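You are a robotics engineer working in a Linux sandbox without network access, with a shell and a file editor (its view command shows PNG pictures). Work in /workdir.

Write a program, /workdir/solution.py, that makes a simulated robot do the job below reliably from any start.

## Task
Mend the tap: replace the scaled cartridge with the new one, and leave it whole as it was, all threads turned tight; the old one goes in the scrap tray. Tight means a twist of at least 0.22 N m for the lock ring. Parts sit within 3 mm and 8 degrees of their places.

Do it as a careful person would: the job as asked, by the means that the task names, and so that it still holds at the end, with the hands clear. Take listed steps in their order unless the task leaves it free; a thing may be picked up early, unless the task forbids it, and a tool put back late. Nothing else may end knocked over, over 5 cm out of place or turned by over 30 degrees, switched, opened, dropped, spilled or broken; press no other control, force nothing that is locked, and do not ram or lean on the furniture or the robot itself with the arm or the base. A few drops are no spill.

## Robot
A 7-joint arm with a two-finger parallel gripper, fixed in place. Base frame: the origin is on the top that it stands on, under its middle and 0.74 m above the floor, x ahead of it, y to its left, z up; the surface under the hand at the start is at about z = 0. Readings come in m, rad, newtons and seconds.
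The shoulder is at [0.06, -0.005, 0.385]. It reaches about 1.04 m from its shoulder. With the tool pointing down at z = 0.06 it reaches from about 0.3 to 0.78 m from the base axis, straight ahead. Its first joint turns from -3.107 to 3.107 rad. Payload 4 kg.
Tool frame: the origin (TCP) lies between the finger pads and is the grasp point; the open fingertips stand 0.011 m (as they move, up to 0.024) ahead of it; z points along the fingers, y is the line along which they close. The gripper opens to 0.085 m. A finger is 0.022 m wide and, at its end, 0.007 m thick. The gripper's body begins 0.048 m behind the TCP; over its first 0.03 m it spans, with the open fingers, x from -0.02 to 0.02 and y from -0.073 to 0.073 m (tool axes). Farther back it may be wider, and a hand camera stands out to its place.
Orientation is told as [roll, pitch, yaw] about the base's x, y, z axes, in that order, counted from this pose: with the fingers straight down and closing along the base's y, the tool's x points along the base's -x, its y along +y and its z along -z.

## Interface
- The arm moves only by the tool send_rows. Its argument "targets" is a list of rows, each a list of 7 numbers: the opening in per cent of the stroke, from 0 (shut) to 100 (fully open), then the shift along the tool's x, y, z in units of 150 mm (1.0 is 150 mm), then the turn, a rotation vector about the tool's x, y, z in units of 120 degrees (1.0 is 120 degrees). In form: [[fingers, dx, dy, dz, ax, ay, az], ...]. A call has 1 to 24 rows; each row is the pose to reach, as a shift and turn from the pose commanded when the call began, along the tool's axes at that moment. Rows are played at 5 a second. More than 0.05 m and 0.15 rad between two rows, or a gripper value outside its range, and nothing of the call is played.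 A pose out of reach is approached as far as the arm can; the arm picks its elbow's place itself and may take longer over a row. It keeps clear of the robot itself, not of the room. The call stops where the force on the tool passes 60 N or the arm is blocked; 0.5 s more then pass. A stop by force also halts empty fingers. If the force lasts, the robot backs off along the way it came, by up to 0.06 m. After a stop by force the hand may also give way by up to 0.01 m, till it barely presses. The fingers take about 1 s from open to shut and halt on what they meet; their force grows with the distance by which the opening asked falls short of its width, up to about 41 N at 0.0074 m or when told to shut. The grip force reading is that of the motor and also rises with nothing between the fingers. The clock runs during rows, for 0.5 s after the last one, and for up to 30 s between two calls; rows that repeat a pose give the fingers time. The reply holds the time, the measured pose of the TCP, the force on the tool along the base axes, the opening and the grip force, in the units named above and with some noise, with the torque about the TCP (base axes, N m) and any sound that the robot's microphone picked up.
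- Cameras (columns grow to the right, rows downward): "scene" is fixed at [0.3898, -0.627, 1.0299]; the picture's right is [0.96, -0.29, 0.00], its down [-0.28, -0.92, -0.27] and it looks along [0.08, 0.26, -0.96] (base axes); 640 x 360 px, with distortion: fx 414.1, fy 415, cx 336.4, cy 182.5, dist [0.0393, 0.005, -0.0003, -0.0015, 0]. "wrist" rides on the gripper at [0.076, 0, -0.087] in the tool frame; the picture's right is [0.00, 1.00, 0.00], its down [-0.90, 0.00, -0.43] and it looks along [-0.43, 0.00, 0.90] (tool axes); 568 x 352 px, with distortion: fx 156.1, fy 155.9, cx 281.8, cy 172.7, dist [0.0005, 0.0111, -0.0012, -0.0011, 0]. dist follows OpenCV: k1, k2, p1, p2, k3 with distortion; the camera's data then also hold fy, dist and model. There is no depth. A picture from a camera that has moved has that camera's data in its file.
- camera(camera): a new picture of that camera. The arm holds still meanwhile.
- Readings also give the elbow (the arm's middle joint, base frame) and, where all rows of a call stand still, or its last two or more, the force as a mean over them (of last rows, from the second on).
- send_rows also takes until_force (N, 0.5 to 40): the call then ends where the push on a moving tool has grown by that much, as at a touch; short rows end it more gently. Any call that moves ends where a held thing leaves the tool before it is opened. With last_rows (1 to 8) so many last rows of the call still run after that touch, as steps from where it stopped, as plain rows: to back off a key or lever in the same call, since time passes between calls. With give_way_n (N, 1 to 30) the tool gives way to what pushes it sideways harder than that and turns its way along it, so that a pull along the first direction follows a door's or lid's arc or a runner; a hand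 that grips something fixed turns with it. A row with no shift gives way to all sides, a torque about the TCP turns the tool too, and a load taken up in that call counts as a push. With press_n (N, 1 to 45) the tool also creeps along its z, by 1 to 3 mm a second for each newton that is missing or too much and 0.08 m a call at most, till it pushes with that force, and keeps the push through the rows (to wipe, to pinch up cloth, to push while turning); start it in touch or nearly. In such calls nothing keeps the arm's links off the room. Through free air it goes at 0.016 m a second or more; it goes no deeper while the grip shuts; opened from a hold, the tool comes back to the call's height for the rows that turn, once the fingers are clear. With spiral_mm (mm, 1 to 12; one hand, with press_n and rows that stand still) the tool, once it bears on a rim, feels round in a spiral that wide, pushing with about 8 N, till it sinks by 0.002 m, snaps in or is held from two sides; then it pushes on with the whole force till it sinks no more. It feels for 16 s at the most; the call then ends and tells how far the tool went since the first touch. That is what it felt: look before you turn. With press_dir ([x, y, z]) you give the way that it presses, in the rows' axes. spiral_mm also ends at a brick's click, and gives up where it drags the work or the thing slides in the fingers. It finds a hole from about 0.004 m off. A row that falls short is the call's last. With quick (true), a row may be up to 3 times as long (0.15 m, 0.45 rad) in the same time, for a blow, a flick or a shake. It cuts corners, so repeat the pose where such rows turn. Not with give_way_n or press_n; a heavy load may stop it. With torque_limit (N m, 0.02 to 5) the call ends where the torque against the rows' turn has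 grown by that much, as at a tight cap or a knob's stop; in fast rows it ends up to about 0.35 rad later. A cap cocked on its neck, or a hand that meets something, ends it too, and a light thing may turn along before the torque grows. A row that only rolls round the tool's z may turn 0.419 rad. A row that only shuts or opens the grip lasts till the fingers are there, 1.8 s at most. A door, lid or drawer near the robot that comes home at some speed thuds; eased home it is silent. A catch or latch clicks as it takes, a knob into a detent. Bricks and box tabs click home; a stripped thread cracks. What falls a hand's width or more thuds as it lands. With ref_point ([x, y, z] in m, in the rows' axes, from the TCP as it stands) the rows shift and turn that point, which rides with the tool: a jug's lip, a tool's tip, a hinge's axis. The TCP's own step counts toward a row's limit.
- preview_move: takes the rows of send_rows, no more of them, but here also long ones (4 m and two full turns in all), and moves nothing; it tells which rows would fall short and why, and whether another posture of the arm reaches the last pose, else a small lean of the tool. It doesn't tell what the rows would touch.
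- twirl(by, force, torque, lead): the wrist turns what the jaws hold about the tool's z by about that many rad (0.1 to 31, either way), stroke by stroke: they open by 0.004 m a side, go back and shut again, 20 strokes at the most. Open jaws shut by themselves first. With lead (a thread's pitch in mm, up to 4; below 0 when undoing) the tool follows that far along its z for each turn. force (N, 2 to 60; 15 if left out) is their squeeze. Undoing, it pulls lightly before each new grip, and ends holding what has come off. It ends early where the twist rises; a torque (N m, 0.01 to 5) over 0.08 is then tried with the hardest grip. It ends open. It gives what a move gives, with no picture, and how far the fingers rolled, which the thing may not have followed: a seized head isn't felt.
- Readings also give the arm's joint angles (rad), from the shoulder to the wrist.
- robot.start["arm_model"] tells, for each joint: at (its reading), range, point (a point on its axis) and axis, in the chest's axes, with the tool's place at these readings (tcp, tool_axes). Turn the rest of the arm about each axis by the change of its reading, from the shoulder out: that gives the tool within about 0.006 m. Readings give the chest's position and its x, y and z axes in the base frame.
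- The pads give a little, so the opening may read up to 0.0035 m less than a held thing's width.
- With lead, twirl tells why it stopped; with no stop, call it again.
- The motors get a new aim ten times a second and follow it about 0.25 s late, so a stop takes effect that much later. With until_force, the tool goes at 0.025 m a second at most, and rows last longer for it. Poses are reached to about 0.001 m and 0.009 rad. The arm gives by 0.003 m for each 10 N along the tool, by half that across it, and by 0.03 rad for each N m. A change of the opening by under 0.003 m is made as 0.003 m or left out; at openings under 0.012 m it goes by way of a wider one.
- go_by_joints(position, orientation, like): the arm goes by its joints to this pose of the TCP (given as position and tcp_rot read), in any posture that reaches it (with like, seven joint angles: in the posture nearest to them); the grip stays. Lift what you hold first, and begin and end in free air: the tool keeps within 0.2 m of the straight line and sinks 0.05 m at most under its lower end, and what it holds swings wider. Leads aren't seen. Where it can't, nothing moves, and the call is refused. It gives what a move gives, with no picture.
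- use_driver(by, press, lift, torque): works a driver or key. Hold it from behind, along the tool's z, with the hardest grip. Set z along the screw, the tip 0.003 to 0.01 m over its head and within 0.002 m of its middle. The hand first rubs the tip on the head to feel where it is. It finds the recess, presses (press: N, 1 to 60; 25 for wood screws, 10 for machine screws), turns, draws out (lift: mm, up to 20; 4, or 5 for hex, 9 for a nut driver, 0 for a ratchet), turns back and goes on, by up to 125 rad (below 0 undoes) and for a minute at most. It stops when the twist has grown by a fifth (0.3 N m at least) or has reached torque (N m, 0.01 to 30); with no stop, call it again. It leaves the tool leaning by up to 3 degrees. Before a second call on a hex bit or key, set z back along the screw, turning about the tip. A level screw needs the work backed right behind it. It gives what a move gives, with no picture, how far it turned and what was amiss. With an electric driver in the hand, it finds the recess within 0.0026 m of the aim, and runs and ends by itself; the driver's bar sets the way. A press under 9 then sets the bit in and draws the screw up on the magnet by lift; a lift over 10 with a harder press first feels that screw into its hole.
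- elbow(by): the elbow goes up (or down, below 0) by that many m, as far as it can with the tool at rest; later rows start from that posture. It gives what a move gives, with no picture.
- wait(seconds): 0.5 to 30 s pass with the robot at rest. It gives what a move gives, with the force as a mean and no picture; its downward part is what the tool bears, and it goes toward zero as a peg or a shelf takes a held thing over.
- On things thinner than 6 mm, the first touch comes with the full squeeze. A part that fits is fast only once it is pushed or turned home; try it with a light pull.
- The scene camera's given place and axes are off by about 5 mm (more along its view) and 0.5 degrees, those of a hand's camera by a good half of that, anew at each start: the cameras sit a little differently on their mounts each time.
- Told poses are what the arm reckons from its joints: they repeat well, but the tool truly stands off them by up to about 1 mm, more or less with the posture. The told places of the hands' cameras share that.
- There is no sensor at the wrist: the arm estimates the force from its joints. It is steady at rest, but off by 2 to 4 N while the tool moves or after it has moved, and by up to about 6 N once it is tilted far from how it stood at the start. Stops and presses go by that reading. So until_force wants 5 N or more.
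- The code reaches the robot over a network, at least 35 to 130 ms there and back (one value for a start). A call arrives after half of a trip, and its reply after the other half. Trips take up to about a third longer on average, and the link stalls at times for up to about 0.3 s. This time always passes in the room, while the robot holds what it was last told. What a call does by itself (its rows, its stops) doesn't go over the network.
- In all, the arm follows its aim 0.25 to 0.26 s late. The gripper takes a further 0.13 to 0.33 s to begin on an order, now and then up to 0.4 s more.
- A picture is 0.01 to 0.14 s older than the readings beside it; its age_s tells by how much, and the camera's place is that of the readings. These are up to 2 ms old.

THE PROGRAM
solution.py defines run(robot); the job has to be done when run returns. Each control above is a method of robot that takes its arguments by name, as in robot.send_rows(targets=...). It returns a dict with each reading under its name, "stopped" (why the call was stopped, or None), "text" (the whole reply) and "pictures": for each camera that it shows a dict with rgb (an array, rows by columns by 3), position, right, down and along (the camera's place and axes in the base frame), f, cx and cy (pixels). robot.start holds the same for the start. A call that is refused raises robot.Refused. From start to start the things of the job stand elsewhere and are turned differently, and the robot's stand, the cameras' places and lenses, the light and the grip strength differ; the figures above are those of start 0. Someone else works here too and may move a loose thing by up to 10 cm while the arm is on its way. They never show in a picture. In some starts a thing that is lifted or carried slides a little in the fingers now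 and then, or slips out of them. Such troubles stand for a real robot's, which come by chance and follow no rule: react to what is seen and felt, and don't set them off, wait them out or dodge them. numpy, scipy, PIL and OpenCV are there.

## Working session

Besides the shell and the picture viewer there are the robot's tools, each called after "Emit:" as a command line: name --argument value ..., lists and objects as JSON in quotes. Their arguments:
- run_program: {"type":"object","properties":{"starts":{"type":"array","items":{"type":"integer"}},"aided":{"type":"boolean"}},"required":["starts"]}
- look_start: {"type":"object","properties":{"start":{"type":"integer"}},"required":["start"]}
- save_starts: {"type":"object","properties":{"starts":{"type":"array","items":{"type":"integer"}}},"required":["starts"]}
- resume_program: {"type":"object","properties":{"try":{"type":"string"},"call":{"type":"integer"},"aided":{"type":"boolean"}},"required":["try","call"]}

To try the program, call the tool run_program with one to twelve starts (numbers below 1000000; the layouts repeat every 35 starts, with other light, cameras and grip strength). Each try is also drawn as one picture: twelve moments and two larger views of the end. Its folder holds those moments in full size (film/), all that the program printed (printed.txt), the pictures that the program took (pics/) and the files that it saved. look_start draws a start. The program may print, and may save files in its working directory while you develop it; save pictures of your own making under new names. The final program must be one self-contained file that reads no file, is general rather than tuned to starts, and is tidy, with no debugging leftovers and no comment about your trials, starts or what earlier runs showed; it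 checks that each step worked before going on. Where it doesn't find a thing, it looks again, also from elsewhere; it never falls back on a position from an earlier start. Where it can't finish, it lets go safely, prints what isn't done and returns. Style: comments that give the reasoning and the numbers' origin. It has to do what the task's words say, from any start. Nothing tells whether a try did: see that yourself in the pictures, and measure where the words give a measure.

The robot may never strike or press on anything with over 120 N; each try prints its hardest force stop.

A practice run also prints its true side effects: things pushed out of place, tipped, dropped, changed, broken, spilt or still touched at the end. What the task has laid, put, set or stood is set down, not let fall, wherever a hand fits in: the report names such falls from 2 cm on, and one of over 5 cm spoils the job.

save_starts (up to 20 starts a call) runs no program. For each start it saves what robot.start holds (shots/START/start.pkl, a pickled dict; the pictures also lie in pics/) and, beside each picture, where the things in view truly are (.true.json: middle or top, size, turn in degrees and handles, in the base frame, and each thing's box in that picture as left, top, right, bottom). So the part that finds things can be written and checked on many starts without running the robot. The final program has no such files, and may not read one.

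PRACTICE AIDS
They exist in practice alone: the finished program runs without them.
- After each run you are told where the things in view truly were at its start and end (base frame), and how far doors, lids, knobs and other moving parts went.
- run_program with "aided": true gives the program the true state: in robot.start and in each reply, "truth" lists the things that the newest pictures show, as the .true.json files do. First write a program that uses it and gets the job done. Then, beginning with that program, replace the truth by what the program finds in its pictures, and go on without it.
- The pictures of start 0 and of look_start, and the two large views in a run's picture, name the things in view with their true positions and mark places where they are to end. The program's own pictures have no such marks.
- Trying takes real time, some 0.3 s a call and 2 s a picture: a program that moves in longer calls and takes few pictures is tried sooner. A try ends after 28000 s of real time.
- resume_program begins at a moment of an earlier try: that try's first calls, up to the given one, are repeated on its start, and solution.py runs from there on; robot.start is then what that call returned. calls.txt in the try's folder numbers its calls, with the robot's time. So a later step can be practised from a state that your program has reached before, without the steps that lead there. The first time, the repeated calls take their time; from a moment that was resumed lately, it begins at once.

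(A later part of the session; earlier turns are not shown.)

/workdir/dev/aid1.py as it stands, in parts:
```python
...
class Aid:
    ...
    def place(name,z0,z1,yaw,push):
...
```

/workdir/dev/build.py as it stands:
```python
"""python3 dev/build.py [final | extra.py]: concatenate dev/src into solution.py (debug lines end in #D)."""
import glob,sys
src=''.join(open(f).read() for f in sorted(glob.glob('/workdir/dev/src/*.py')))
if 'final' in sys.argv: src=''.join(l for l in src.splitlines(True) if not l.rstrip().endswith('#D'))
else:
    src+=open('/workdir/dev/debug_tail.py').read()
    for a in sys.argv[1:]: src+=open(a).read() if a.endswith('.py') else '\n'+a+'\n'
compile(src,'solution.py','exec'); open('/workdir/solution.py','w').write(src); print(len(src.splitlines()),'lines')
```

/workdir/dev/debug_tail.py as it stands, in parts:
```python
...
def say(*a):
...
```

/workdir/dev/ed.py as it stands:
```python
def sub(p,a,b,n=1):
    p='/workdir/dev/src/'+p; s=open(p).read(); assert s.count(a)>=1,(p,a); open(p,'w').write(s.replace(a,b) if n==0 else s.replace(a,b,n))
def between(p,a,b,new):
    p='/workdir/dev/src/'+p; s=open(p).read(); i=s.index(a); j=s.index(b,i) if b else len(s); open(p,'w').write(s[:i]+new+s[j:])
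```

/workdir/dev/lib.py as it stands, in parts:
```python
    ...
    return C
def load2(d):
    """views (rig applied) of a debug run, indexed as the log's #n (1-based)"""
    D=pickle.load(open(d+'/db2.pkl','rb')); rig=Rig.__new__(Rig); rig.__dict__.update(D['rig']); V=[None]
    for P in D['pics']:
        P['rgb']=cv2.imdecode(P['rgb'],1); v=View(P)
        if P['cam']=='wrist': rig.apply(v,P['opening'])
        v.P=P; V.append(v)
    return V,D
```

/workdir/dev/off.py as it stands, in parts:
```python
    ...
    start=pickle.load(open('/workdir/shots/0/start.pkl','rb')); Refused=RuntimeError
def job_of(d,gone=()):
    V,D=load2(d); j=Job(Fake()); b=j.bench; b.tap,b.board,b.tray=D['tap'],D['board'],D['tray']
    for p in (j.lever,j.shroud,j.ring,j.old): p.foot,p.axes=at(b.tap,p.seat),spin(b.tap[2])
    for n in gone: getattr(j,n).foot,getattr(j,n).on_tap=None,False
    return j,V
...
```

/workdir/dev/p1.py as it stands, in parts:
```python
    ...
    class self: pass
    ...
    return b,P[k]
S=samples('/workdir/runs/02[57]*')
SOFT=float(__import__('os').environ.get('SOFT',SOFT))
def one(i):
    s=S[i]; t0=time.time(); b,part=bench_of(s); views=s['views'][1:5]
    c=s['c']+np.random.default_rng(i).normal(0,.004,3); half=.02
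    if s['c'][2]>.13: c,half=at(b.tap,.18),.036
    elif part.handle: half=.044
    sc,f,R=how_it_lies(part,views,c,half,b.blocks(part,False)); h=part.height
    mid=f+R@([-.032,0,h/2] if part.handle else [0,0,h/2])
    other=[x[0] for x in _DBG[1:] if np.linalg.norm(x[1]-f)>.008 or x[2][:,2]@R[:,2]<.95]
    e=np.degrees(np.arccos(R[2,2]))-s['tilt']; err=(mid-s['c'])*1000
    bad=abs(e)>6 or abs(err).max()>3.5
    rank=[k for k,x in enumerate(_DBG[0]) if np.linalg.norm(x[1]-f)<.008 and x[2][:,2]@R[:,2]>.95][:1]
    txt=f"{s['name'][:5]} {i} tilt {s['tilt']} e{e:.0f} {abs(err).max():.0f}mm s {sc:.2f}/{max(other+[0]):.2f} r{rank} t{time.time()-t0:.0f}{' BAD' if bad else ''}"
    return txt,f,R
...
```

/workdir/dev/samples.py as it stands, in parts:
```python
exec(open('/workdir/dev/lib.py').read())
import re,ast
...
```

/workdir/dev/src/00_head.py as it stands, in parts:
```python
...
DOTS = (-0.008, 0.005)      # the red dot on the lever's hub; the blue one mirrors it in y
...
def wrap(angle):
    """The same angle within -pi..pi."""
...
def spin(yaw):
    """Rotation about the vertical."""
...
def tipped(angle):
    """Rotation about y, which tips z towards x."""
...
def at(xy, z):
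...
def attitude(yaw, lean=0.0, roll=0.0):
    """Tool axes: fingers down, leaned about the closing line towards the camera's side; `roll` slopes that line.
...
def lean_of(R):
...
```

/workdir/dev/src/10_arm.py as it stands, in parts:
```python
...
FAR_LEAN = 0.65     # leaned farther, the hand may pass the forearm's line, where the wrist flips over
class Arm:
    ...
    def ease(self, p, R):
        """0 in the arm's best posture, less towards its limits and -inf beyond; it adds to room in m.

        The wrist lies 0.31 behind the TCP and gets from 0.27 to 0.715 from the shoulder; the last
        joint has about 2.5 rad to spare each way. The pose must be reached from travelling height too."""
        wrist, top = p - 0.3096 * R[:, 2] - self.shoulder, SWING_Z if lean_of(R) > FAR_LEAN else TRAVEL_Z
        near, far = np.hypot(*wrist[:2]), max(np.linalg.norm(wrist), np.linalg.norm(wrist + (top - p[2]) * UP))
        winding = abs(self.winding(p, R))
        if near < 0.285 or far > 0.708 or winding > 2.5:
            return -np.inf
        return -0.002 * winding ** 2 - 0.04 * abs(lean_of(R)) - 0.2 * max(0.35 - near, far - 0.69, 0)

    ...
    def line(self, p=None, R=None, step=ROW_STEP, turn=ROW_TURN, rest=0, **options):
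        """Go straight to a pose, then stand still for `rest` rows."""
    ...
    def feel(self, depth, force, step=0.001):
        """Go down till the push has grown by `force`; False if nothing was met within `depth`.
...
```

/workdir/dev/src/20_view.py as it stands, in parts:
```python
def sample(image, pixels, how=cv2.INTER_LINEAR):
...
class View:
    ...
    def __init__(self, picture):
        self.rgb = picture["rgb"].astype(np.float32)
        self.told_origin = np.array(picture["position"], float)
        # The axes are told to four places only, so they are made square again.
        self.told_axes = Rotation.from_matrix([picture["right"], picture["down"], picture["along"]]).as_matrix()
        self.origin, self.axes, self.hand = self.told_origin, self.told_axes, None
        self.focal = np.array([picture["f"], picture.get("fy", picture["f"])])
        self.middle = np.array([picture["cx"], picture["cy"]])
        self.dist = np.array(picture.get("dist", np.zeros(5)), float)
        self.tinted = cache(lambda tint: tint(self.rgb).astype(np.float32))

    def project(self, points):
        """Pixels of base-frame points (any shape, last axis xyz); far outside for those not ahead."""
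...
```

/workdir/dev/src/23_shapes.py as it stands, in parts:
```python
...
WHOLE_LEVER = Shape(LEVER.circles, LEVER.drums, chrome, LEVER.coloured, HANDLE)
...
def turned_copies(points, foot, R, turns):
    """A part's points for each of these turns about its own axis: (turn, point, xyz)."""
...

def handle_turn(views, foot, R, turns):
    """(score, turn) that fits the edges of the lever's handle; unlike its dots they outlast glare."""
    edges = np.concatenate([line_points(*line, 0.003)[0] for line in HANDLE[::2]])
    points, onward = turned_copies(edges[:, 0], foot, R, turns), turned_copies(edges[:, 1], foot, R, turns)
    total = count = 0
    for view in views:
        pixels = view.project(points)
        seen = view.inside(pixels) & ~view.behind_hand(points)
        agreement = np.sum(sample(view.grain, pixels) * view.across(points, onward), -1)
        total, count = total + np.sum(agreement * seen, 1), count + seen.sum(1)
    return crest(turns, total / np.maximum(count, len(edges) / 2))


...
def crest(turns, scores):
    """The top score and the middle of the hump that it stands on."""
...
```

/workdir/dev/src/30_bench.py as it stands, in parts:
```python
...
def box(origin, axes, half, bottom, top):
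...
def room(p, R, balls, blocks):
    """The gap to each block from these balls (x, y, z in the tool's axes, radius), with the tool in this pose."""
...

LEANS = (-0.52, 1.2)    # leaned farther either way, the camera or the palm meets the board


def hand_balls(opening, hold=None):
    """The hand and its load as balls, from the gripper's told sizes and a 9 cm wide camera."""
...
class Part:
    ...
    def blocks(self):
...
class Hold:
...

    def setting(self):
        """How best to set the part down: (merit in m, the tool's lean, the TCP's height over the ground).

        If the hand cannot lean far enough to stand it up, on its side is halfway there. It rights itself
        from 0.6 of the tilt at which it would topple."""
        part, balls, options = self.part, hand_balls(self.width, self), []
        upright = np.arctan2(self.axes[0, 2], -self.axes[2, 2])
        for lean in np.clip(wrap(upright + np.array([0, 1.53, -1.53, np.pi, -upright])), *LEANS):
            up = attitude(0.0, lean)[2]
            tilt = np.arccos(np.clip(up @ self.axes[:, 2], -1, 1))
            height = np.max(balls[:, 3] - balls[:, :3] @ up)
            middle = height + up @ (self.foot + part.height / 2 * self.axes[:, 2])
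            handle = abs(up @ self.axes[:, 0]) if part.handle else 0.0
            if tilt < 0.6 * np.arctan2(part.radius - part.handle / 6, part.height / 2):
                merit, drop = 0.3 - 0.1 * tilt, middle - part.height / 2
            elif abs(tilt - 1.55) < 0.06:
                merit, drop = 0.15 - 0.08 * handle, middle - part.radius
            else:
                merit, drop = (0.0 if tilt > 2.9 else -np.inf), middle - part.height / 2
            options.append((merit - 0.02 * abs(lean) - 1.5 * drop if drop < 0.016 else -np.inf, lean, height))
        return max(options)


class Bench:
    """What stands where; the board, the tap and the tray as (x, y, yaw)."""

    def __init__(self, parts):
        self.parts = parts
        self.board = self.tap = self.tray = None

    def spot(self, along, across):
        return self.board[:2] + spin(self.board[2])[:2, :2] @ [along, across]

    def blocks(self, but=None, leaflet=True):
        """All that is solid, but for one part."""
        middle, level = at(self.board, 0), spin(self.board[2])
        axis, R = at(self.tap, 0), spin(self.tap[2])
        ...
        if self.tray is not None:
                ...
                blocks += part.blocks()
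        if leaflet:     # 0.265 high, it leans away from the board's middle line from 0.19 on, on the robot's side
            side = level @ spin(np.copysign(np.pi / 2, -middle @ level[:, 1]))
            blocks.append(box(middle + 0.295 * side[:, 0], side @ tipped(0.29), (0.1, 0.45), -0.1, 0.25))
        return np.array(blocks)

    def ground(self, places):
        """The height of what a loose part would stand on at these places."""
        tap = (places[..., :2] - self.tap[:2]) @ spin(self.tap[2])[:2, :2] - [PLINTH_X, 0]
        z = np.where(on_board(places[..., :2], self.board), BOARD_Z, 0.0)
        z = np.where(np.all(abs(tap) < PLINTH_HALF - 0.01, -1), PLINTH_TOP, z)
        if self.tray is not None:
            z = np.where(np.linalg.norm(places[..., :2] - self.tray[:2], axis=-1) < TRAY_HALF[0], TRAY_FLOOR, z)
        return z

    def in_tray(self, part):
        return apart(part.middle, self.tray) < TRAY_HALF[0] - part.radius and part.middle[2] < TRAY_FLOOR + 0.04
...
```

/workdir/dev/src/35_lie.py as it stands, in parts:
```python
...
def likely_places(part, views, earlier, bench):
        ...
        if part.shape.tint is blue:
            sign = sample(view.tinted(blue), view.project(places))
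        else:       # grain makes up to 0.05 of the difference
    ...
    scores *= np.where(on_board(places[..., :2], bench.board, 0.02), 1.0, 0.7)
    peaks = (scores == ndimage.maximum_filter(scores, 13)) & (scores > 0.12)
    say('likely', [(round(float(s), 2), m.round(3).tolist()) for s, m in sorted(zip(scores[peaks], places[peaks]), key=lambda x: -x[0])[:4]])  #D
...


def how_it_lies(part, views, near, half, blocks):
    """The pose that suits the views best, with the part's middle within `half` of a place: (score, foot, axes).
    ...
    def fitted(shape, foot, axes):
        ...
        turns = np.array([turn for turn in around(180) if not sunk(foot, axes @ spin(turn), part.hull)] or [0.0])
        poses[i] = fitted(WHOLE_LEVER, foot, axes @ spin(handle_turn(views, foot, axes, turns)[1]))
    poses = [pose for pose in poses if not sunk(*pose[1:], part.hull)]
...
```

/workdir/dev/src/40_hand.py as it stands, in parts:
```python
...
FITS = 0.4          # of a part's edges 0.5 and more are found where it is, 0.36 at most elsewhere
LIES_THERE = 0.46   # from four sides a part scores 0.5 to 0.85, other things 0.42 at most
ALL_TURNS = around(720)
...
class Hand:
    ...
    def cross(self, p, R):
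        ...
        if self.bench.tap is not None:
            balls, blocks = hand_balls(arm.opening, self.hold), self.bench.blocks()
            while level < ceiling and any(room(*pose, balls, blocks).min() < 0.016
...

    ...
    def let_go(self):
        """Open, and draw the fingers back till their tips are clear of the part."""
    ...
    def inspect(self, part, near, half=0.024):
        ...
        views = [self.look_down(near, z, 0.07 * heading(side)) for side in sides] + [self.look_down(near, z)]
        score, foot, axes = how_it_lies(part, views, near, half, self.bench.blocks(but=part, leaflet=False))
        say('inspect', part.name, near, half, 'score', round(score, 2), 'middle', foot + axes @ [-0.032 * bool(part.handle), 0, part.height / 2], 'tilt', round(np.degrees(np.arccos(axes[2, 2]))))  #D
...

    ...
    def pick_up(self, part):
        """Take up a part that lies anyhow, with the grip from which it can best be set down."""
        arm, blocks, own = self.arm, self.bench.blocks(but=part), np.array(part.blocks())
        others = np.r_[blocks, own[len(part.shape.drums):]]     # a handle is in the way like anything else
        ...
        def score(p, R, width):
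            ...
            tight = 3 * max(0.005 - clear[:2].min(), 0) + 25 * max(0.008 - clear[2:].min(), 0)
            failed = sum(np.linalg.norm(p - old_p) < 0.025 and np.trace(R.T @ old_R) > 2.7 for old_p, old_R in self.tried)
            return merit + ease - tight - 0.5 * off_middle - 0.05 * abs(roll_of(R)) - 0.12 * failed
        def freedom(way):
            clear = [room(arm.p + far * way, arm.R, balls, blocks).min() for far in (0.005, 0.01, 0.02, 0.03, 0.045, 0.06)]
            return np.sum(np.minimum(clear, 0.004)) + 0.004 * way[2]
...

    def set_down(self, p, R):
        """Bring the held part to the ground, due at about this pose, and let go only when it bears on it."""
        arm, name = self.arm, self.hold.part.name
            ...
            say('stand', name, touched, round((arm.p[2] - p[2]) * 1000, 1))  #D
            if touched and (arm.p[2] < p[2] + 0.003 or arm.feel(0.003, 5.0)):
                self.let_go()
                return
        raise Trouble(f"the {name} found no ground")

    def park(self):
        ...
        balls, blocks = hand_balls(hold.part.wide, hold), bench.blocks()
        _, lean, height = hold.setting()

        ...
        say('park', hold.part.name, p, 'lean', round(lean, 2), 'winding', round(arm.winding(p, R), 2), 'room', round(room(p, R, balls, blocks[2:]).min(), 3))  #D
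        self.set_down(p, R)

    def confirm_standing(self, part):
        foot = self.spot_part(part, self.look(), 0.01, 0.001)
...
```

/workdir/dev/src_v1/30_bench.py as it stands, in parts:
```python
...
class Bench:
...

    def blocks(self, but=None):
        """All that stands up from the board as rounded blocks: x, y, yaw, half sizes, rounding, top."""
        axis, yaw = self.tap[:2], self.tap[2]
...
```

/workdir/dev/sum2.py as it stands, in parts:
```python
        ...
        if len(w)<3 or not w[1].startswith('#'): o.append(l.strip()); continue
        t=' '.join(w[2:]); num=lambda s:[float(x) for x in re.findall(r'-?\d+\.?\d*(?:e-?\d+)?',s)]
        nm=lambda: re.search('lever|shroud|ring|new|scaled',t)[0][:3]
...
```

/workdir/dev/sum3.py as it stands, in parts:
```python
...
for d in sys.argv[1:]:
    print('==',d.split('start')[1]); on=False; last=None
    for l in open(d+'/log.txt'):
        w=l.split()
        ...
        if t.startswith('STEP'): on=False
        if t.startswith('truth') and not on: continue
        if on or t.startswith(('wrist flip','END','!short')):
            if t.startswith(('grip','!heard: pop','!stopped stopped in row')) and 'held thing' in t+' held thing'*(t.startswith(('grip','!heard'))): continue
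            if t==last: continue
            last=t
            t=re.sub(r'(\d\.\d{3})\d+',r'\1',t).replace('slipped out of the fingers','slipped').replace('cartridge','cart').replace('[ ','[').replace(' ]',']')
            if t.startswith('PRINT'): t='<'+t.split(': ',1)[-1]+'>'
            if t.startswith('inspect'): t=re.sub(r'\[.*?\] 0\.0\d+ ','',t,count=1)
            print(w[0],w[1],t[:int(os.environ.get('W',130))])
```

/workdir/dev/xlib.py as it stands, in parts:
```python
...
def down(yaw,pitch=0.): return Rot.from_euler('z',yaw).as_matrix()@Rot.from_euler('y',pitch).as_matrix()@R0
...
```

```bash
cd /workdir; python3 - <<'E'
exec(open('dev/ed.py').read())
sub('10_arm.py','''        return -0.002 * winding ** 2 - 0.04''','''        # Leaned far at such a winding, the arm drops its elbow to spare the wrist.
        low_elbow = lean_of(R) > FAR_LEAN and 0.35 < winding < 1.15
        return -0.03 * low_elbow - 0.002 * winding ** 2 - 0.04''')
between('30_bench.py','    def setting(self)','class Bench','''    def setting(self):
        """How best to set the part down: (merit in m, the tool's lean, the TCP's height, how far the part sinks then).

        If the hand cannot lean far enough to stand it up, on its side is halfway there. It rights itself
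        from 0.6 of the tilt at which it would topple."""
        part, balls, options = self.part, hand_balls(self.width, self), []
        upright = np.arctan2(self.axes[0, 2], -self.axes[2, 2])
        for lean in np.clip(wrap(upright + np.array([0, 1.53, -1.53, np.pi, -upright])), *LEANS):
            up = attitude(0.0, lean)[2]
            tilt = np.arccos(np.clip(up @ self.axes[:, 2], -1, 1))
            height = np.max(balls[:, 3] - balls[:, :3] @ up)
            middle = height + up @ (self.foot + part.height / 2 * self.axes[:, 2])
            handle = abs(up @ self.axes[:, 0]) if part.handle else 0.0
            if tilt < 0.6 * np.arctan2(part.radius - part.handle / 6, part.height / 2):
                merit, sink = 0.3 - 0.1 * tilt, middle - part.height / 2
            elif abs(tilt - 1.55) < 0.06:
                merit, sink = 0.15 - 0.08 * handle, middle - part.radius
            else:
                merit, sink = (0.0 if tilt > 2.9 else -0.1 * tilt), middle - min(part.height / 2, part.radius)
            options.append((merit - 0.02 * abs(lean) - 1.5 * sink - 0.4 * (sink > SINK), lean, height, sink))
        return max(options)


''')
sub('30_bench.py','''LEANS = (-0.52, 1.2)    # leaned farther either way, the camera or the palm meets the board
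''','''LEANS = (-0.52, 1.2)    # leaned farther either way, the camera or the palm meets the board
SINK = 0.016            # a part that is let go may settle by this much
''')
sub('30_bench.py','''    def blocks(self, but=None, leaflet=True):
        """All that is solid, but for one part."""''','''    def blocks(self, but=None):
        """All that is solid on the bench, but for one part; the table and the board come first."""''')
between('30_bench.py','        if leaflet:','    def ground(','''        return np.array(blocks)

    def leaflets(self):
        """Where they may stand: 0.265 high, on the robot's side, leaning away from 0.19 off the board's middle line."""
        middle, level = at(self.board, 0), spin(self.board[2])
        side = level @ spin(np.copysign(np.pi / 2, -middle @ level[:, 1]))
        return box(middle + 0.295 * side[:, 0], side @ tipped(0.29), (0.1, 0.45), -0.1, 0.25)[None]

    def obstacles(self, but=None):
        return np.r_[self.blocks(but), self.leaflets()]

''')
s=open('dev/src/40_hand.py').read()
s=s.replace('bench.blocks(but=part, leaflet=False)','bench.BLOCKS(but=part)').replace('bench.blocks(','bench.obstacles(').replace('BLOCKS','blocks')
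open('dev/src/40_hand.py','w').write(s)
sub('35_lie.py','bench.blocks(but=part, leaflet=False)','bench.blocks(but=part)')
sub('40_hand.py','arm, blocks, own = self.arm, self.bench.obstacles(but=part), np.array(part.blocks())','arm, blocks, own = self.arm, self.bench.blocks(but=part), np.array(part.blocks())')
sub('40_hand.py','''            failed = sum(''','''            # The leaflet mostly stands some 3 cm farther off than its nearest place.
            tight += 8 * max(0.008 - room(p, R, wide, self.bench.leaflets()).min(), 0)
            failed = sum(''')
sub('40_hand.py','''            clear = [room(arm.p + far * way, arm.R, balls, blocks).min() for''','''            clear = [room(arm.p + far * way, arm.R, balls, blocks).min() for''')
sub('40_hand.py','''    def set_down(self, p, R):
        """Bring the held part to the ground, due at about this pose, and let go only when it bears on it."""''','''    def set_down(self, p, R, sink=0.0):
        """Bring the held part to the ground, due at about this pose, and let go only when it bears on it.

        One that would still `sink` far is pressed on, so that it turns between the pads and lies down."""''')
sub('40_hand.py','''arm.feel(0.003, 5.0)):
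                self.let_go()''','''arm.feel(0.003, 5.0)):
                if sink > SINK:
                    arm.feel(sink, 12.0, 0.002)
                    say('   pressed', round((arm.p[2] - p[2]) * 1000, 1), 'of', round(sink * 1000))  #D
                self.let_go()''')
sub('40_hand.py','_, lean, height = hold.setting()','_, lean, height, sink = hold.setting()')
sub('40_hand.py','''        self.set_down(p, R)

    def confirm''','''        self.set_down(p, R, sink)

    def confirm''')
sub('40_hand.py','LIES_THERE = 0.46   # from four sides a part scores 0.5 to 0.85, other things 0.42 at most','LIES_THERE = 0.48   # from four sides a part scores 0.52 to 0.85, other things mostly below 0.45')
sub('35_lie.py','sign = sample(view.tinted(blue), view.project(places))','sign = 2 * sample(view.tinted(blue), view.project(places))')
sub('35_lie.py','(scores > 0.12)','(scores > 0.3)')
sub('35_lie.py','''        poses[i] = fitted(WHOLE_LEVER, foot, axes @ spin(handle_turn(views, foot, axes, turns)[1]))''','''        scores = handle_scores(views, foot, axes, turns) + dot_scores(views, foot, axes, turns)
        poses[i] = fitted(WHOLE_LEVER, foot, axes @ spin(crest(turns, scores)[1]))''')
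sub('23_shapes.py','''def handle_turn(views, foot, R, turns):
    """(score, turn) that fits the edges of the lever's handle; unlike its dots they outlast glare."""''','''def handle_scores(views, foot, R, turns):
    """How well each turn of the lever fits the edges of its handle; unlike its dots they outlast glare."""''')
sub('23_shapes.py','''    return crest(turns, total / np.maximum(count, len(edges) / 2))
''','''    return total / np.maximum(count, len(edges) / 2)


def handle_turn(views, foot, R, turns):
    return crest(turns, handle_scores(views, foot, R, turns))


def dot_scores(views, foot, R, turns):
    """How much warmer the red dot's place is than the blue one's, for each turn; 0 where they face away."""
    points = turned_copies(np.array([(DOTS[0], side * DOTS[1], 0.0299) for side in (1, -1)]), foot, R, turns)
    facing = [view for view in views if (view.origin - points[0, 0]) @ R[:, 2] > 0.02]
    return sum(sample(view.tinted(warmth), view.project(points)) @ [0.5, -0.5] for view in facing) / max(len(facing), 1)
''')
E
grep -n "obstacles\|bench.blocks" dev/src/*.py | cut -c1-150
cat > /tmp/a.py <<'E'
exec(open('/workdir/dev/off.py').read())
import re
from multiprocessing import Pool
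def cases(pat,name='lever'):
    for d in sorted(glob.glob('/workdir/runs/'+pat)):
        t=None; seen=set()
        for l in open(d+'/log.txt'):
            if 'truth tap lever' in l: t=[float(x) for x in re.findall(r'-?\d+\.?\d*',l.split('lever')[1])]
            if ' inspect lever' in l and t:
                n=[float(x) for x in re.findall(r'-?\d+\.?\d*',l)]
                key=(tuple(t),np.linalg.norm(np.array(n[2:5])-t[:3])<.07,tuple(np.round(np.array(n[2:4])/.05)))
                if key not in seen: seen.add(key); yield d,int(n[1]),np.array(n[2:5]),n[5],n[6],t
def one(c):
    d,n,near,half,old,t=c
    j,V=job_of(d); p=j.lever
    s,f,R=how_it_lies(p,V[n-3:n+1],near,half,j.bench.blocks(p))
    e=np.linalg.norm(f+R@[-.032,0,.015]-t[:3])*1000
    return f"{d[14:].replace('_start','/')}#{n} t{t[4]:.0f} {old}>{s:.2f} "+(f"e{e:.0f}" if np.linalg.norm(near-t[:3])<.07 else 'none')
with Pool(2) as P: print(' | '.join(P.map(one,list(cases('030*'))+list(cases('029_start[48]'))+list(cases('028_start[05]'))[:9],1)))
E
nproc; OMP_NUM_THREADS=1 python3 /tmp/a.py
```

```text
dev/src/30_bench.py:200:    def obstacles(self, but=None):
dev/src/35_lie.py:24:    blocks, votes, voters = bench.blocks(but=part)[2:], 0, 0
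dev/src/40_hand.py:66:            balls, blocks = hand_balls(arm.opening, self.hold), self.bench.obstacles()
dev/src/40_hand.py:132:        arm, balls, blocks = self.arm, hand_balls(self.arm.opening, self.hold), self.bench.obstacles()
dev/src/40_hand.py:177:        score, foot, axes = how_it_lies(part, views, near, half, self.bench.blocks(but=part))
dev/src/40_hand.py:213:        arm, blocks, own = self.arm, self.bench.blocks(but=part), np.array(part.blocks())
dev/src/40_hand.py:292:            return self.comfort(part.grasp(part.foot, R), R, hand_balls(part.wide), bench.obstacles(but=part)) + onward
dev/src/40_hand.py:370:        balls, blocks = hand_balls(hold.part.wide, hold), bench.obstacles()
2
Still running in the background as job /tmp/bash_jobs.1000/3d8ca1085886 (pid 6366).
```

```bash
cd /workdir; top -b -n1 | head -12; free -m; cat /tmp/bash_jobs.1000/3d8ca1085886/stderr | tail -5
```

```text
top - 06:12:01 up  3:49,  0 users,  load average: 5.07, 4.76, 3.96
Tasks: 83 total, 6 running, 77 sleep, 0 d-sleep, 0 stopped, 0 zombie
%Cpu(s):  0.2 us, 89.4 sy,  0.0 ni,  0.1 id,  8.8 wa,  0.0 hi,  1.4 si,  0.1 st 
MiB Mem :   3984.7 total,     84.2 free,   3900.5 used,     39.6 buff/cache     
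MiB Swap:      0.0 total,      0.0 free,      0.0 used.     84.2 avail Mem 

  PID USER      PR  NI    VIRT    RES    SHR S  %CPU  %MEM     TIME+ COMMAND
   51 root      20   0       0      0      0 R  11.7   0.0  17:12.11 kswapd0
 6374 agent     20   0 2150384   1.7g    388 R   3.3  42.7   7:51.62 python3.13
 6375 agent     20   0 2573224   2.1g    864 R   3.3  53.0   7:52.27 python3.13
 6491 agent     20   0    7028    400    236 R   2.2   0.0   0:02.81 head
 6490 agent     20   0    8484   3288   1032 R   0.8   0.1   0:02.54 top
               total        used        free      shared  buff/cache   available
Mem:            3984        3900          84          13          41          84
Swap:              0           0           0
```

```bash
cd /workdir; pkill -9 -f /tmp/a.py; sleep 2; python3 - <<'E'
exec(open('dev/ed.py').read())
sub('20_view.py','self.rgb = picture["rgb"].astype(np.float32)','self.rgb = rgb = picture["rgb"].astype(np.float32)')
sub('20_view.py','tint(self.rgb)','tint(rgb)')
s=open('dev/lib.py').read()
s=s.replace("def load2(d):","def load2(d,only=None):").replace("    for P in D['pics']:\n        P['rgb']=cv2.imdecode","    for P in D['pics']:\n        if only is not None and len(V) not in only: V.append(None); continue\n        P['rgb']=cv2.imdecode")
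open('dev/lib.py','w').write(s)
s=open('dev/off.py').read().replace("def job_of(d,gone=()):","def job_of(d,gone=(),only=None):").replace("load2(d)","load2(d,only)")
open('dev/off.py','w').write(s)
s=open('/tmp/a.py').read().replace("job_of(d)","job_of(d,only=range(n-3,n+1))")
open('dev/q1.py','w').write(s)
E
OMP_NUM_THREADS=1 timeout 550 python3 dev/q1.py
```

```text
030/11#29 t180 0.75>0.75 e2 | 030/11#33 t88 0.53>0.54 e6 | 030/11#37 t0 0.69>0.69 e2 | 030/12#29 t180 0.69>0.69 e1 | 030/12#39 t89 0.63>0.63 e2 | 030/12#43 t0 0.73>0.73 e1 | 030/13#29 t60 0.25>0.25 e22 | 030/13#33 t60 0.67>0.67 e1 | 030/13#71 t60 0.66>0.66 e1 | 030/14#23 t77 0.4>0.57 e3 | 030/14#33 t77 0.42>0.40 none | 030/14#37 t77 0.41>0.41 none | 030/14#41 t77 0.31>0.31 none | 030/14#45 t77 0.46>0.26 none | 030/14#73 t77 0.41>0.41 none | 030/14#77 t77 0.42>0.44 none | 030/14#85 t0 0.69>0.71 e1 | 030/15#23 t180 0.41>0.42 none | 030/15#33 t180 0.76>0.76 e1 | 030/17#30 t180 0.66>0.66 e2 | 030/17#34 t88 0.59>0.59 e1 | 030/17#38 t0 0.68>0.68 e1 | 030/2#29 t180 0.73>0.73 e1 | 030/2#33 t88 0.54>0.55 e3 | 030/2#37 t0 0.71>0.71 e1 | 030/6#29 t180 0.71>0.71 e1 | 030/6#33 t88 0.58>0.58 e2 | 030/6#37 t0 0.71>0.71 e0 | 030/7#23 t73 0.59>0.57 e1 | 030/7#27 t0 0.68>0.68 e1 | 030/9#30 t180 0.69>0.69 e3 | 030/9#34 t89 0.5>0.53 e7 | 030/9#38 t0 0.64>0.64 e3 | 029/4#23 t72 0.57>0.66 e1 | 029/4#33 t0 0.66>0.66 e1 | 029/8#23 t0 0.6>0.57 e2 | 029/8#29 t180 0.4>0.40 none | 029/8#39 t180 0.36>0.36 none | 029/8#43 t180 0.39>0.41 none | 029/8#47 t180 0.44>0.41 none | 029/8#51 t180 0.33>0.34 none | 029/8#69 t180 0.32>0.31 none | 029/8#77 t180 0.41>0.40 none | 029/8#81 t180 0.39>0.39 none | 029/8#163 t180 0.44>0.44 none | 028/0#26 t0 0.68>0.68 e1 | 028/0#32 t174 0.48>0.38 none | 028/0#59 t174 0.77>0.77 e1 | 028/0#66 t89 0.33>0.34 e33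 | 028/0#70 t89 0.0>0.30 e52 | 028/0#81 t89 0.36>0.37 none | 028/0#85 t89 0.42>0.42 none | 028/0#95 t89 0.38>0.00 none | 028/0#99 t89 0.63>0.62 none
```

```bash
cd /workdir; python3 dev/build.py "DROPS=2" "RATE={'lev':.1,'shr':.6,'loc':.3,'sca':.6,'new':.4}" "SALT=3" "EARLY=.4"; python3 - <<'E'
s=open('/workdir/dev/sum3.py').read()
s=s.replace("            if t==last: continue\n","""            if t==last: continue
            if t.startswith('truth'): tr[t.split('[')[0]]=t; continue
            if t.startswith(('likely','wrist flip','swing','leaned')) and 'V' not in os.environ: continue
            if t.startswith('away') and 'True' in t or 'slipped out' in t and prev.startswith('INJECT'): continue
            if t.startswith('stand') and 'True' in t and abs(float(w[-1]))<3: continue
            prev=t
            if t.startswith('inspect'):
                nm={'lever':'tap lever','shroud':'dome shroud','lock':'lock ring','scaled':'scaled cartridge','new':'cartridge'}[w[3]]
                T=tr.get('truth '+nm+' '); n=[float(x) for x in re.findall(r'-?\\d+\\.?\\d*',t)]
                t=f'insp {w[3]} s{n[4]} t{n[-1]:.0f}'
                if T:
                    m=[float(x) for x in re.findall(r'-?\\d+\\.?\\d*',T)]
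                    t+=f' | true {m[:3]} t{m[4]:.0f} e{1000*sum((a-b)**2 for a,b in zip(m[:3],n[5:8]))**.5:.0f}'
            t=t.replace('width ','w').replace('winding ','wi').replace('lean ','l').replace('roll ','r')
""").replace("on=False; last=None","on=False; last=None; tr={}; prev=''").replace("        if t.startswith('truth') and not on: continue\n","        if t.startswith('truth'): tr[t.split('[')[0]]=t; continue\n")
open('/workdir/dev/sum3.py','w').write(s)
E
python3 dev/sum3.py runs/030_start12
```

```text
2045 lines
== 12
106 #19 INJECT lever 0.069 [-0.041, -0.516, 0.230] 0.0
151 #29 insp lever s0.69 t178 | true [-0.097, -0.513, 0.072] t180 e1
151 #29 pick_up lever w0.047 l-0.36 r-0.03 wi-0.43 room 0.013
174 #29 park lever [-0.286 -0.316 0.036] l1.2 wi0.81 room 0.086
192 #29 !short [-0.289, -0.316, 0.039]
196 #29 <it found no way there; nothing moved>
244 #39 insp lever s0.63 t87 | true [-0.334, -0.331, 0.026] t89 e2
244 #39 pick_up lever w0.047 l-0.08 r0.0 wi0.49 room 0.008
268 #39 park lever [-0.117 -0.347 0.026] l1.2 wi1.24 room 0.05
311 #43 insp lever s0.73 t1 | true [-0.167, -0.368, 0.024] t0 e1
323 #43 END cpu 54
```

Emit:
run_program --starts '[1,3,7,8,12,13,14,15,18,19]' --aided true

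```text
start 1: the program ran to its end; ended at 974 s after 645 calls; force stops 0; side effects: none; picture: runs/032_start1/film.png
truly, at the start (base frame, m): mixer tap middle [0.048, -0.509, 0.083], turned -57.0 degrees; cartridge middle [0.116, -0.725, 0.043], turned 143.0 degrees; dome shroud middle [0.064, -0.534, 0.158], turned -57.0 degrees; tap lever middle [0.047, -0.507, 0.188], turned -57.0 degrees; scrap tray top [0.204, -0.664, 0.013], turned -40.0 degrees; mixer tap kit board middle [0.035, -0.492, 0.005], turned -46.0 degrees; mixer tap leaflet middle [0.341, -0.307, 0.133], turned -59.0 degrees
truly, at the end (base frame, m): mixer tap middle [0.048, -0.509, 0.083], turned -57.0 degrees; dome shroud middle [0.064, -0.535, 0.158], turned -29.0 degrees; tap lever middle [0.047, -0.507, 0.188], turned -57.0 degrees; scaled cartridge middle [0.206, -0.664, 0.047], turned -41.0 degrees; scrap tray top [0.204, -0.664, 0.013], turned -40.0 degrees; mixer tap kit board middle [0.035, -0.492, 0.005], turned -46.0 degrees; scrap tray middle [0.204, -0.664, 0.023], turned -40.0 degrees; mixer tap leaflet middle [0.341, -0.307, 0.133], turned -59.0 degrees
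put the scaled cartridge in the tray: the scaled cartridge slipped out of the fingers
put the new cartridge in: the new cartridge slipped out of the fingers
snap the shroud on: the shroud slipped out of the fingers
The tap is mended, and the scaled cartridge stands in the tray.

start 3: the program ran to its end; ended at 793 s after 546 calls; force stops 0; side effects: none; picture: runs/032_start3/film.png
truly, at the start (base frame, m): mixer tap middle [-0.009, -0.493, 0.083], turned -53.0 degrees; cartridge middle [0.146, -0.63, 0.043], turned 35.0 degrees; dome shroud middle [0.009, -0.518, 0.158], turned -53.0 degrees; tap lever middle [-0.01, -0.492, 0.188], turned -53.0 degrees; scrap tray top [0.242, -0.736, 0.013], turned -44.0 degrees; mixer tap kit board middle [-0.001, -0.527, 0.005], turned -44.0 degrees; mixer tap leaflet middle [0.177, -0.3, 0.133], turned -42.0 degrees
truly, at the end (base frame, m): mixer tap middle [-0.009, -0.494, 0.083], turned -53.0 degrees; dome shroud middle [0.009, -0.518, 0.158], turned -58.0 degrees; tap lever middle [-0.01, -0.492, 0.188], turned -54.0 degrees; scaled cartridge middle [0.244, -0.733, 0.047], turned -45.0 degrees; scrap tray top [0.242, -0.736, 0.013], turned -44.0 degrees; mixer tap kit board middle [-0.001, -0.527, 0.005], turned -44.0 degrees; mixer tap leaflet middle [0.177, -0.3, 0.133], turned -42.0 degrees; scrap tray middle [0.242, -0.736, 0.023], turned -44.0 degrees
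take the shroud off: the shroud slipped out of the fingers
take the shroud off: the shroud slipped out of the fingers
The tap is mended, and the scaled cartridge stands in the tray.

start 7: the program ran to its end; ended at 1260 s after 748 calls; force stops 0; side effects: none; picture: runs/032_start7/film.png
truly, at the start (base frame, m): mixer tap middle [0.521, -0.047, 0.083], turned 37.0 degrees; cartridge middle [0.678, 0.034, 0.043], turned -150.0 degrees; dome shroud middle [0.545, -0.029, 0.158], turned 37.0 degrees; tap lever middle [0.519, -0.048, 0.188], turned 37.0 degrees; scrap tray top [0.765, 0.257, 0.013], turned 45.0 degrees; mixer tap leaflet middle [0.365, 0.343, 0.133], turned 48.0 degrees
truly, at the end (base frame, m): mixer tap middle [0.521, -0.047, 0.083], turned 37.0 degrees; dome shroud middle [0.545, -0.029, 0.158], turned -123.0 degrees; tap lever middle [0.519, -0.048, 0.188], turned 37.0 degrees; scaled cartridge middle [0.763, 0.261, 0.047], turned 45.0 degrees; scrap tray top [0.765, 0.257, 0.013], turned 45.0 degrees; mixer tap kit board middle [0.553, 0.017, 0.005], turned 45.0 degrees
take the shroud off: the shroud slipped out of the fingers
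take the shroud off: the shroud slipped out of the fingers
take the shroud off: the shroud slipped out of the fingers
take the shroud off: the shroud slipped out of the fingers
The tap is mended, and the scaled cartridge stands in the tray.

start 8: the program ran to its end; ended at 2469 s after 1577 calls; force stops 0; side effects: none; picture: runs/032_start8/film.png
truly, at the start (base frame, m): mixer tap middle [0.063, -0.475, 0.083], turned -37.0 degrees; cartridge middle [0.196, -0.618, 0.043], turned -25.0 degrees; dome shroud middle [0.087, -0.493, 0.158], turned -37.0 degrees; tap lever middle [0.061, -0.474, 0.188], turned -37.0 degrees; scrap tray top [0.13, -0.742, 0.013], turned 30.0 degrees
truly, at the end (base frame, m): mixer tap middle [0.063, -0.475, 0.083], turned -37.0 degrees; cartridge middle [0.196, -0.618, 0.043], turned -25.0 degrees; lock ring middle [0.282, -0.585, 0.017], turned 16.0 degrees; dome shroud middle [-0.211, -0.231, 0.022], turned -72.0 degrees; tap lever middle [-0.127, -0.343, 0.024], turned -134.0 degrees; scaled cartridge middle [-0.276, -0.311, 0.043], turned -126.0 degrees; scrap tray top [0.13, -0.742, 0.013], turned 30.0 degrees
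take the shroud off: the shroud slipped out of the fingers
take the lock ring off: the lock ring slipped out of the fingers
put the scaled cartridge in the tray: the scaled cartridge slipped out of the fingers
put the scaled cartridge in the tray: the scaled cartridge is nowhere to be seen
put the scaled cartridge in the tray: the scaled cartridge slipped out of the fingers
put the scaled cartridge in the tray: the scaled cartridge does not stay where it is seen
put the scaled cartridge in the tray: the scaled cartridge does not stay where it is seen
put the scaled cartridge in the tray: the scaled cartridge does not stay where it is seen
put the scaled cartridge in the tray: the scaled cartridge does not stay where it is seen
put the scaled cartridge in the tray: the scaled cartridge does not stay where it is seen
Not done: put the scaled cartridge in the tray; put the new cartridge in; screw the lock ring tight; snap the shroud on; snap the lever on.

start 12: the program ran to its end; ended at 3097 s after 1782 calls; force stops 0; side effects: none; picture: runs/032_start12/film.png
truly, at the start (base frame, m): mixer tap middle [0.006, -0.524, 0.083], turned -55.0 degrees; cartridge middle [0.152, -0.643, 0.043], turned -158.0 degrees; dome shroud middle [0.023, -0.549, 0.158], turned -55.0 degrees; tap lever middle [0.005, -0.522, 0.188], turned -55.0 degrees; scrap tray top [0.082, -0.765, 0.013], turned 136.0 degrees; mixer tap leaflet middle [0.329, -0.389, 0.133], turned -28.0 degrees; mixer tap kit board middle [0.0, -0.542, 0.005], turned -46.0 degrees
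truly, at the end (base frame, m): mixer tap middle [0.006, -0.524, 0.083], turned -55.0 degrees; cartridge middle [0.152, -0.643, 0.043], turned -158.0 degrees; lock ring middle [-0.271, -0.331, 0.017], turned -108.0 degrees; dome shroud middle [-0.164, -0.534, 0.022], turned 28.0 degrees; tap lever middle [-0.184, -0.354, 0.024], turned -90.0 degrees; scaled cartridge middle [-0.197, -0.232, 0.043], turned -5.0 degrees; scrap tray top [0.082, -0.765, 0.013], turned 136.0 degrees; mixer tap kit board middle [0.0, -0.542, 0.005], turned -46.0 degrees
take the shroud off: the shroud slipped out of the fingers
put the scaled cartridge in the tray: the scaled cartridge slipped out of the fingers
put the scaled cartridge in the tray: the scaled cartridge does not stay where it is seen
put the scaled cartridge in the tray: the scaled cartridge does not stay where it is seen
put the scaled cartridge in the tray: the scaled cartridge does not stay where it is seen
put the scaled cartridge in the tray: the scaled cartridge does not stay where it is seen
put the scaled cartridge in the tray: the scaled cartridge does not stay where it is seen
put the scaled cartridge in the tray: the scaled cartridge does not stay where it is seen
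put the scaled cartridge in the tray: the scaled cartridge does not stay where it is seen
Not done: put the scaled cartridge in the tray; put the new cartridge in; screw the lock ring tight; snap the shroud on; snap the lever on.

start 13: the program ran to its end; ended at 2448 s after 1698 calls; force stops 0; side effects: mixer worn was dropped, not set down; picture: runs/032_start13/film.png
truly, at the start (base frame, m): mixer tap middle [0.02, -0.563, 0.083], turned -48.0 degrees; cartridge middle [0.011, -0.732, 0.043], turned 121.0 degrees; dome shroud middle [0.041, -0.585, 0.158], turned -48.0 degrees; tap lever middle [0.019, -0.561, 0.188], turned -48.0 degrees; scrap tray top [0.246, -0.736, 0.013], turned -46.0 degrees; mixer tap leaflet middle [0.213, -0.299, 0.133], turned -37.0 degrees
truly, at the end (base frame, m): mixer tap middle [0.021, -0.563, 0.083], turned -48.0 degrees; cartridge middle [0.011, -0.732, 0.043], turned 121.0 degrees; lock ring middle [-0.281, -0.328, 0.017], turned -55.0 degrees; dome shroud middle [-0.181, -0.286, 0.022], turned -62.0 degrees; tap lever middle [-0.142, -0.389, 0.024], turned -136.0 degrees; scaled cartridge middle [0.174, -0.697, 0.043], turned -34.0 degrees; scrap tray top [0.246, -0.736, 0.013], turned -46.0 degrees; scrap tray middle [0.246, -0.736, 0.023], turned -46.0 degrees; mixer tap kit board middle [0.01, -0.519, 0.005], turned -46.0 degrees; mixer tap leaflet middle [0.213, -0.299, 0.133], turned -37.0 degrees
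put the scaled cartridge in the tray: the scaled cartridge slipped out of the fingers
put the scaled cartridge in the tray: the scaled cartridge does not stay where it is seen
put the scaled cartridge in the tray: the scaled cartridge does not stay where it is seen
put the scaled cartridge in the tray: the scaled cartridge does not stay where it is seen
put the scaled cartridge in the tray: the scaled cartridge does not stay where it is seen
put the scaled cartridge in the tray: the scaled cartridge does not stay where it is seen
put the scaled cartridge in the tray: the scaled cartridge does not stay where it is seen
put the scaled cartridge in the tray: the scaled cartridge does not stay where it is seen
Not done: put the scaled cartridge in the tray; put the new cartridge in; screw the lock ring tight; snap the shroud on; snap the lever on.

start 14: the program ran to its end; ended at 1040 s after 640 calls; force stops 0; side effects: none; picture: runs/032_start14/film.png
truly, at the start (base frame, m): mixer tap middle [0.279, -0.318, 0.083], turned 13.0 degrees; cartridge middle [0.524, -0.402, 0.043], turned -120.0 degrees; dome shroud middle [0.309, -0.311, 0.158], turned 13.0 degrees; tap lever middle [0.277, -0.318, 0.188], turned 13.0 degrees; scrap tray top [0.542, -0.292, 0.013], turned 95.0 degrees; mixer tap leaflet middle [0.397, 0.031, 0.133], turned 6.0 degrees; scrap tray middle [0.542, -0.292, 0.023], turned 95.0 degrees
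truly, at the end (base frame, m): mixer tap middle [0.279, -0.318, 0.083], turned 13.0 degrees; dome shroud middle [0.308, -0.311, 0.158], turned -23.0 degrees; tap lever middle [0.277, -0.319, 0.188], turned 14.0 degrees; scaled cartridge middle [0.543, -0.293, 0.047], turned 30.0 degrees; scrap tray top [0.542, -0.292, 0.013], turned 95.0 degrees; mixer tap kit board middle [0.309, -0.307, 0.005], turned 0.0 degrees; scrap tray middle [0.542, -0.292, 0.023], turned 95.0 degrees; mixer tap leaflet middle [0.397, 0.031, 0.133], turned 6.0 degrees
take the lever off: the lever slipped out of the fingers
take the lever off: the lever slipped out of the fingers
The tap is mended, and the scaled cartridge stands in the tray.

start 15: the program ran to its end; ended at 379 s after 195 calls; force stops 0; side effects: mixer dome on the floor; picture: runs/032_start15/film.png
truly, at the start (base frame, m): mixer tap middle [0.037, -0.452, 0.083], turned -34.0 degrees; cartridge middle [0.129, -0.677, 0.043], turned 140.0 degrees; dome shroud middle [0.062, -0.468, 0.158], turned -34.0 degrees; tap lever middle [0.035, -0.45, 0.188], turned -34.0 degrees; scrap tray top [0.19, -0.586, 0.013], turned -46.0 degrees; mixer tap kit board middle [0.026, -0.416, 0.005], turned -44.0 degrees; scrap tray middle [0.19, -0.586, 0.023], turned -46.0 degrees
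truly, at the end (base frame, m): mixer tap middle [0.037, -0.452, 0.083], turned -34.0 degrees; cartridge middle [0.129, -0.677, 0.043], turned 140.0 degrees; lock ring middle [0.062, -0.468, 0.155], turned -34.0 degrees; dome shroud middle [-1.188, -0.859, -0.712], turned 164.0 degrees; tap lever middle [-0.144, -0.274, 0.024], turned -134.0 degrees; scaled cartridge middle [0.061, -0.469, 0.157], turned -34.0 degrees; scrap tray top [0.19, -0.586, 0.013], turned -46.0 degrees; wax tin middle [-0.322, 0.081, 0.01], turned -45.0 degrees
take the shroud off: the shroud slipped out of the fingers
take the shroud off: the arm was stopped on its way
take the shroud off: the arm was stopped on its way
take the shroud off: the arm was stopped on its way
take the shroud off: the arm was stopped on its way
take the shroud off: the arm was stopped on its way
take the shroud off: the arm was stopped on its way
take the shroud off: the arm was stopped on its way
Not done: take the shroud off; take the lock ring off; put the scaled cartridge in the tray; put the new cartridge in; screw the lock ring tight; snap the shroud on; snap the lever on.

start 18: the program ran to its end; ended at 2464 s after 1345 calls; force stops 0; side effects: none; picture: runs/032_start18/film.png
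truly, at the start (base frame, m): mixer tap middle [0.248, -0.302, 0.083], turned 20.0 degrees; cartridge middle [0.447, -0.382, 0.043], turned -102.0 degrees; dome shroud middle [0.276, -0.292, 0.158], turned 20.0 degrees; tap lever middle [0.246, -0.303, 0.188], turned 20.0 degrees; scrap tray top [0.497, -0.263, 0.013], turned 92.0 degrees; mixer tap kit board middle [0.302, -0.314, 0.005], turned 0.0 degrees
truly, at the end (base frame, m): mixer tap middle [0.249, -0.303, 0.083], turned 20.0 degrees; dome shroud middle [0.277, -0.292, 0.158], turned 21.0 degrees; tap lever middle [0.247, -0.303, 0.188], turned 21.0 degrees; scaled cartridge middle [0.499, -0.265, 0.047], turned 30.0 degrees; scrap tray top [0.498, -0.263, 0.013], turned 92.0 degrees; mixer tap kit board middle [0.303, -0.314, 0.005], turned 0.0 degrees; scrap tray middle [0.498, -0.263, 0.023], turned 92.0 degrees; mixer tap leaflet middle [0.412, 0.018, 0.133], turned -3.0 degrees
take the lock ring off: the lock ring slipped out of the fingers
take the lock ring off: the lock ring slipped out of the fingers
take the lock ring off: the lock ring will not stand
take the lock ring off: the lock ring will not stand
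take the lock ring off: the lock ring will not stand
The tap is mended, and the scaled cartridge stands in the tray.

start 19: the program ran to its end; ended at 868 s after 574 calls; force stops 0; side effects: none; picture: runs/032_start19/film.png
truly, at the start (base frame, m): mixer tap middle [0.241, -0.319, 0.083], turned -9.0 degrees; cartridge middle [0.465, -0.33, 0.043], turned -54.0 degrees; dome shroud middle [0.27, -0.323, 0.158], turned -9.0 degrees; tap lever middle [0.239, -0.318, 0.188], turned -9.0 degrees; scrap tray top [0.657, -0.312, 0.013], turned -1.0 degrees; mixer tap kit board middle [0.336, -0.324, 0.005], turned -1.0 degrees
truly, at the end (base frame, m): mixer tap middle [0.241, -0.318, 0.083], turned -9.0 degrees; dome shroud middle [0.271, -0.323, 0.158], turned -126.0 degrees; tap lever middle [0.239, -0.318, 0.188], turned -10.0 degrees; scaled cartridge middle [0.652, -0.31, 0.047], turned 30.0 degrees; scrap tray top [0.657, -0.312, 0.013], turned -1.0 degrees; mixer tap kit board middle [0.336, -0.324, 0.005], turned -1.0 degrees; mixer tap leaflet middle [0.393, -0.005, 0.133], turned -1.0 degrees
take the shroud off: the shroud slipped out of the fingers
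take the shroud off: the shroud slipped out of the fingers
The tap is mended, and the scaled cartridge stands in the tray.
```

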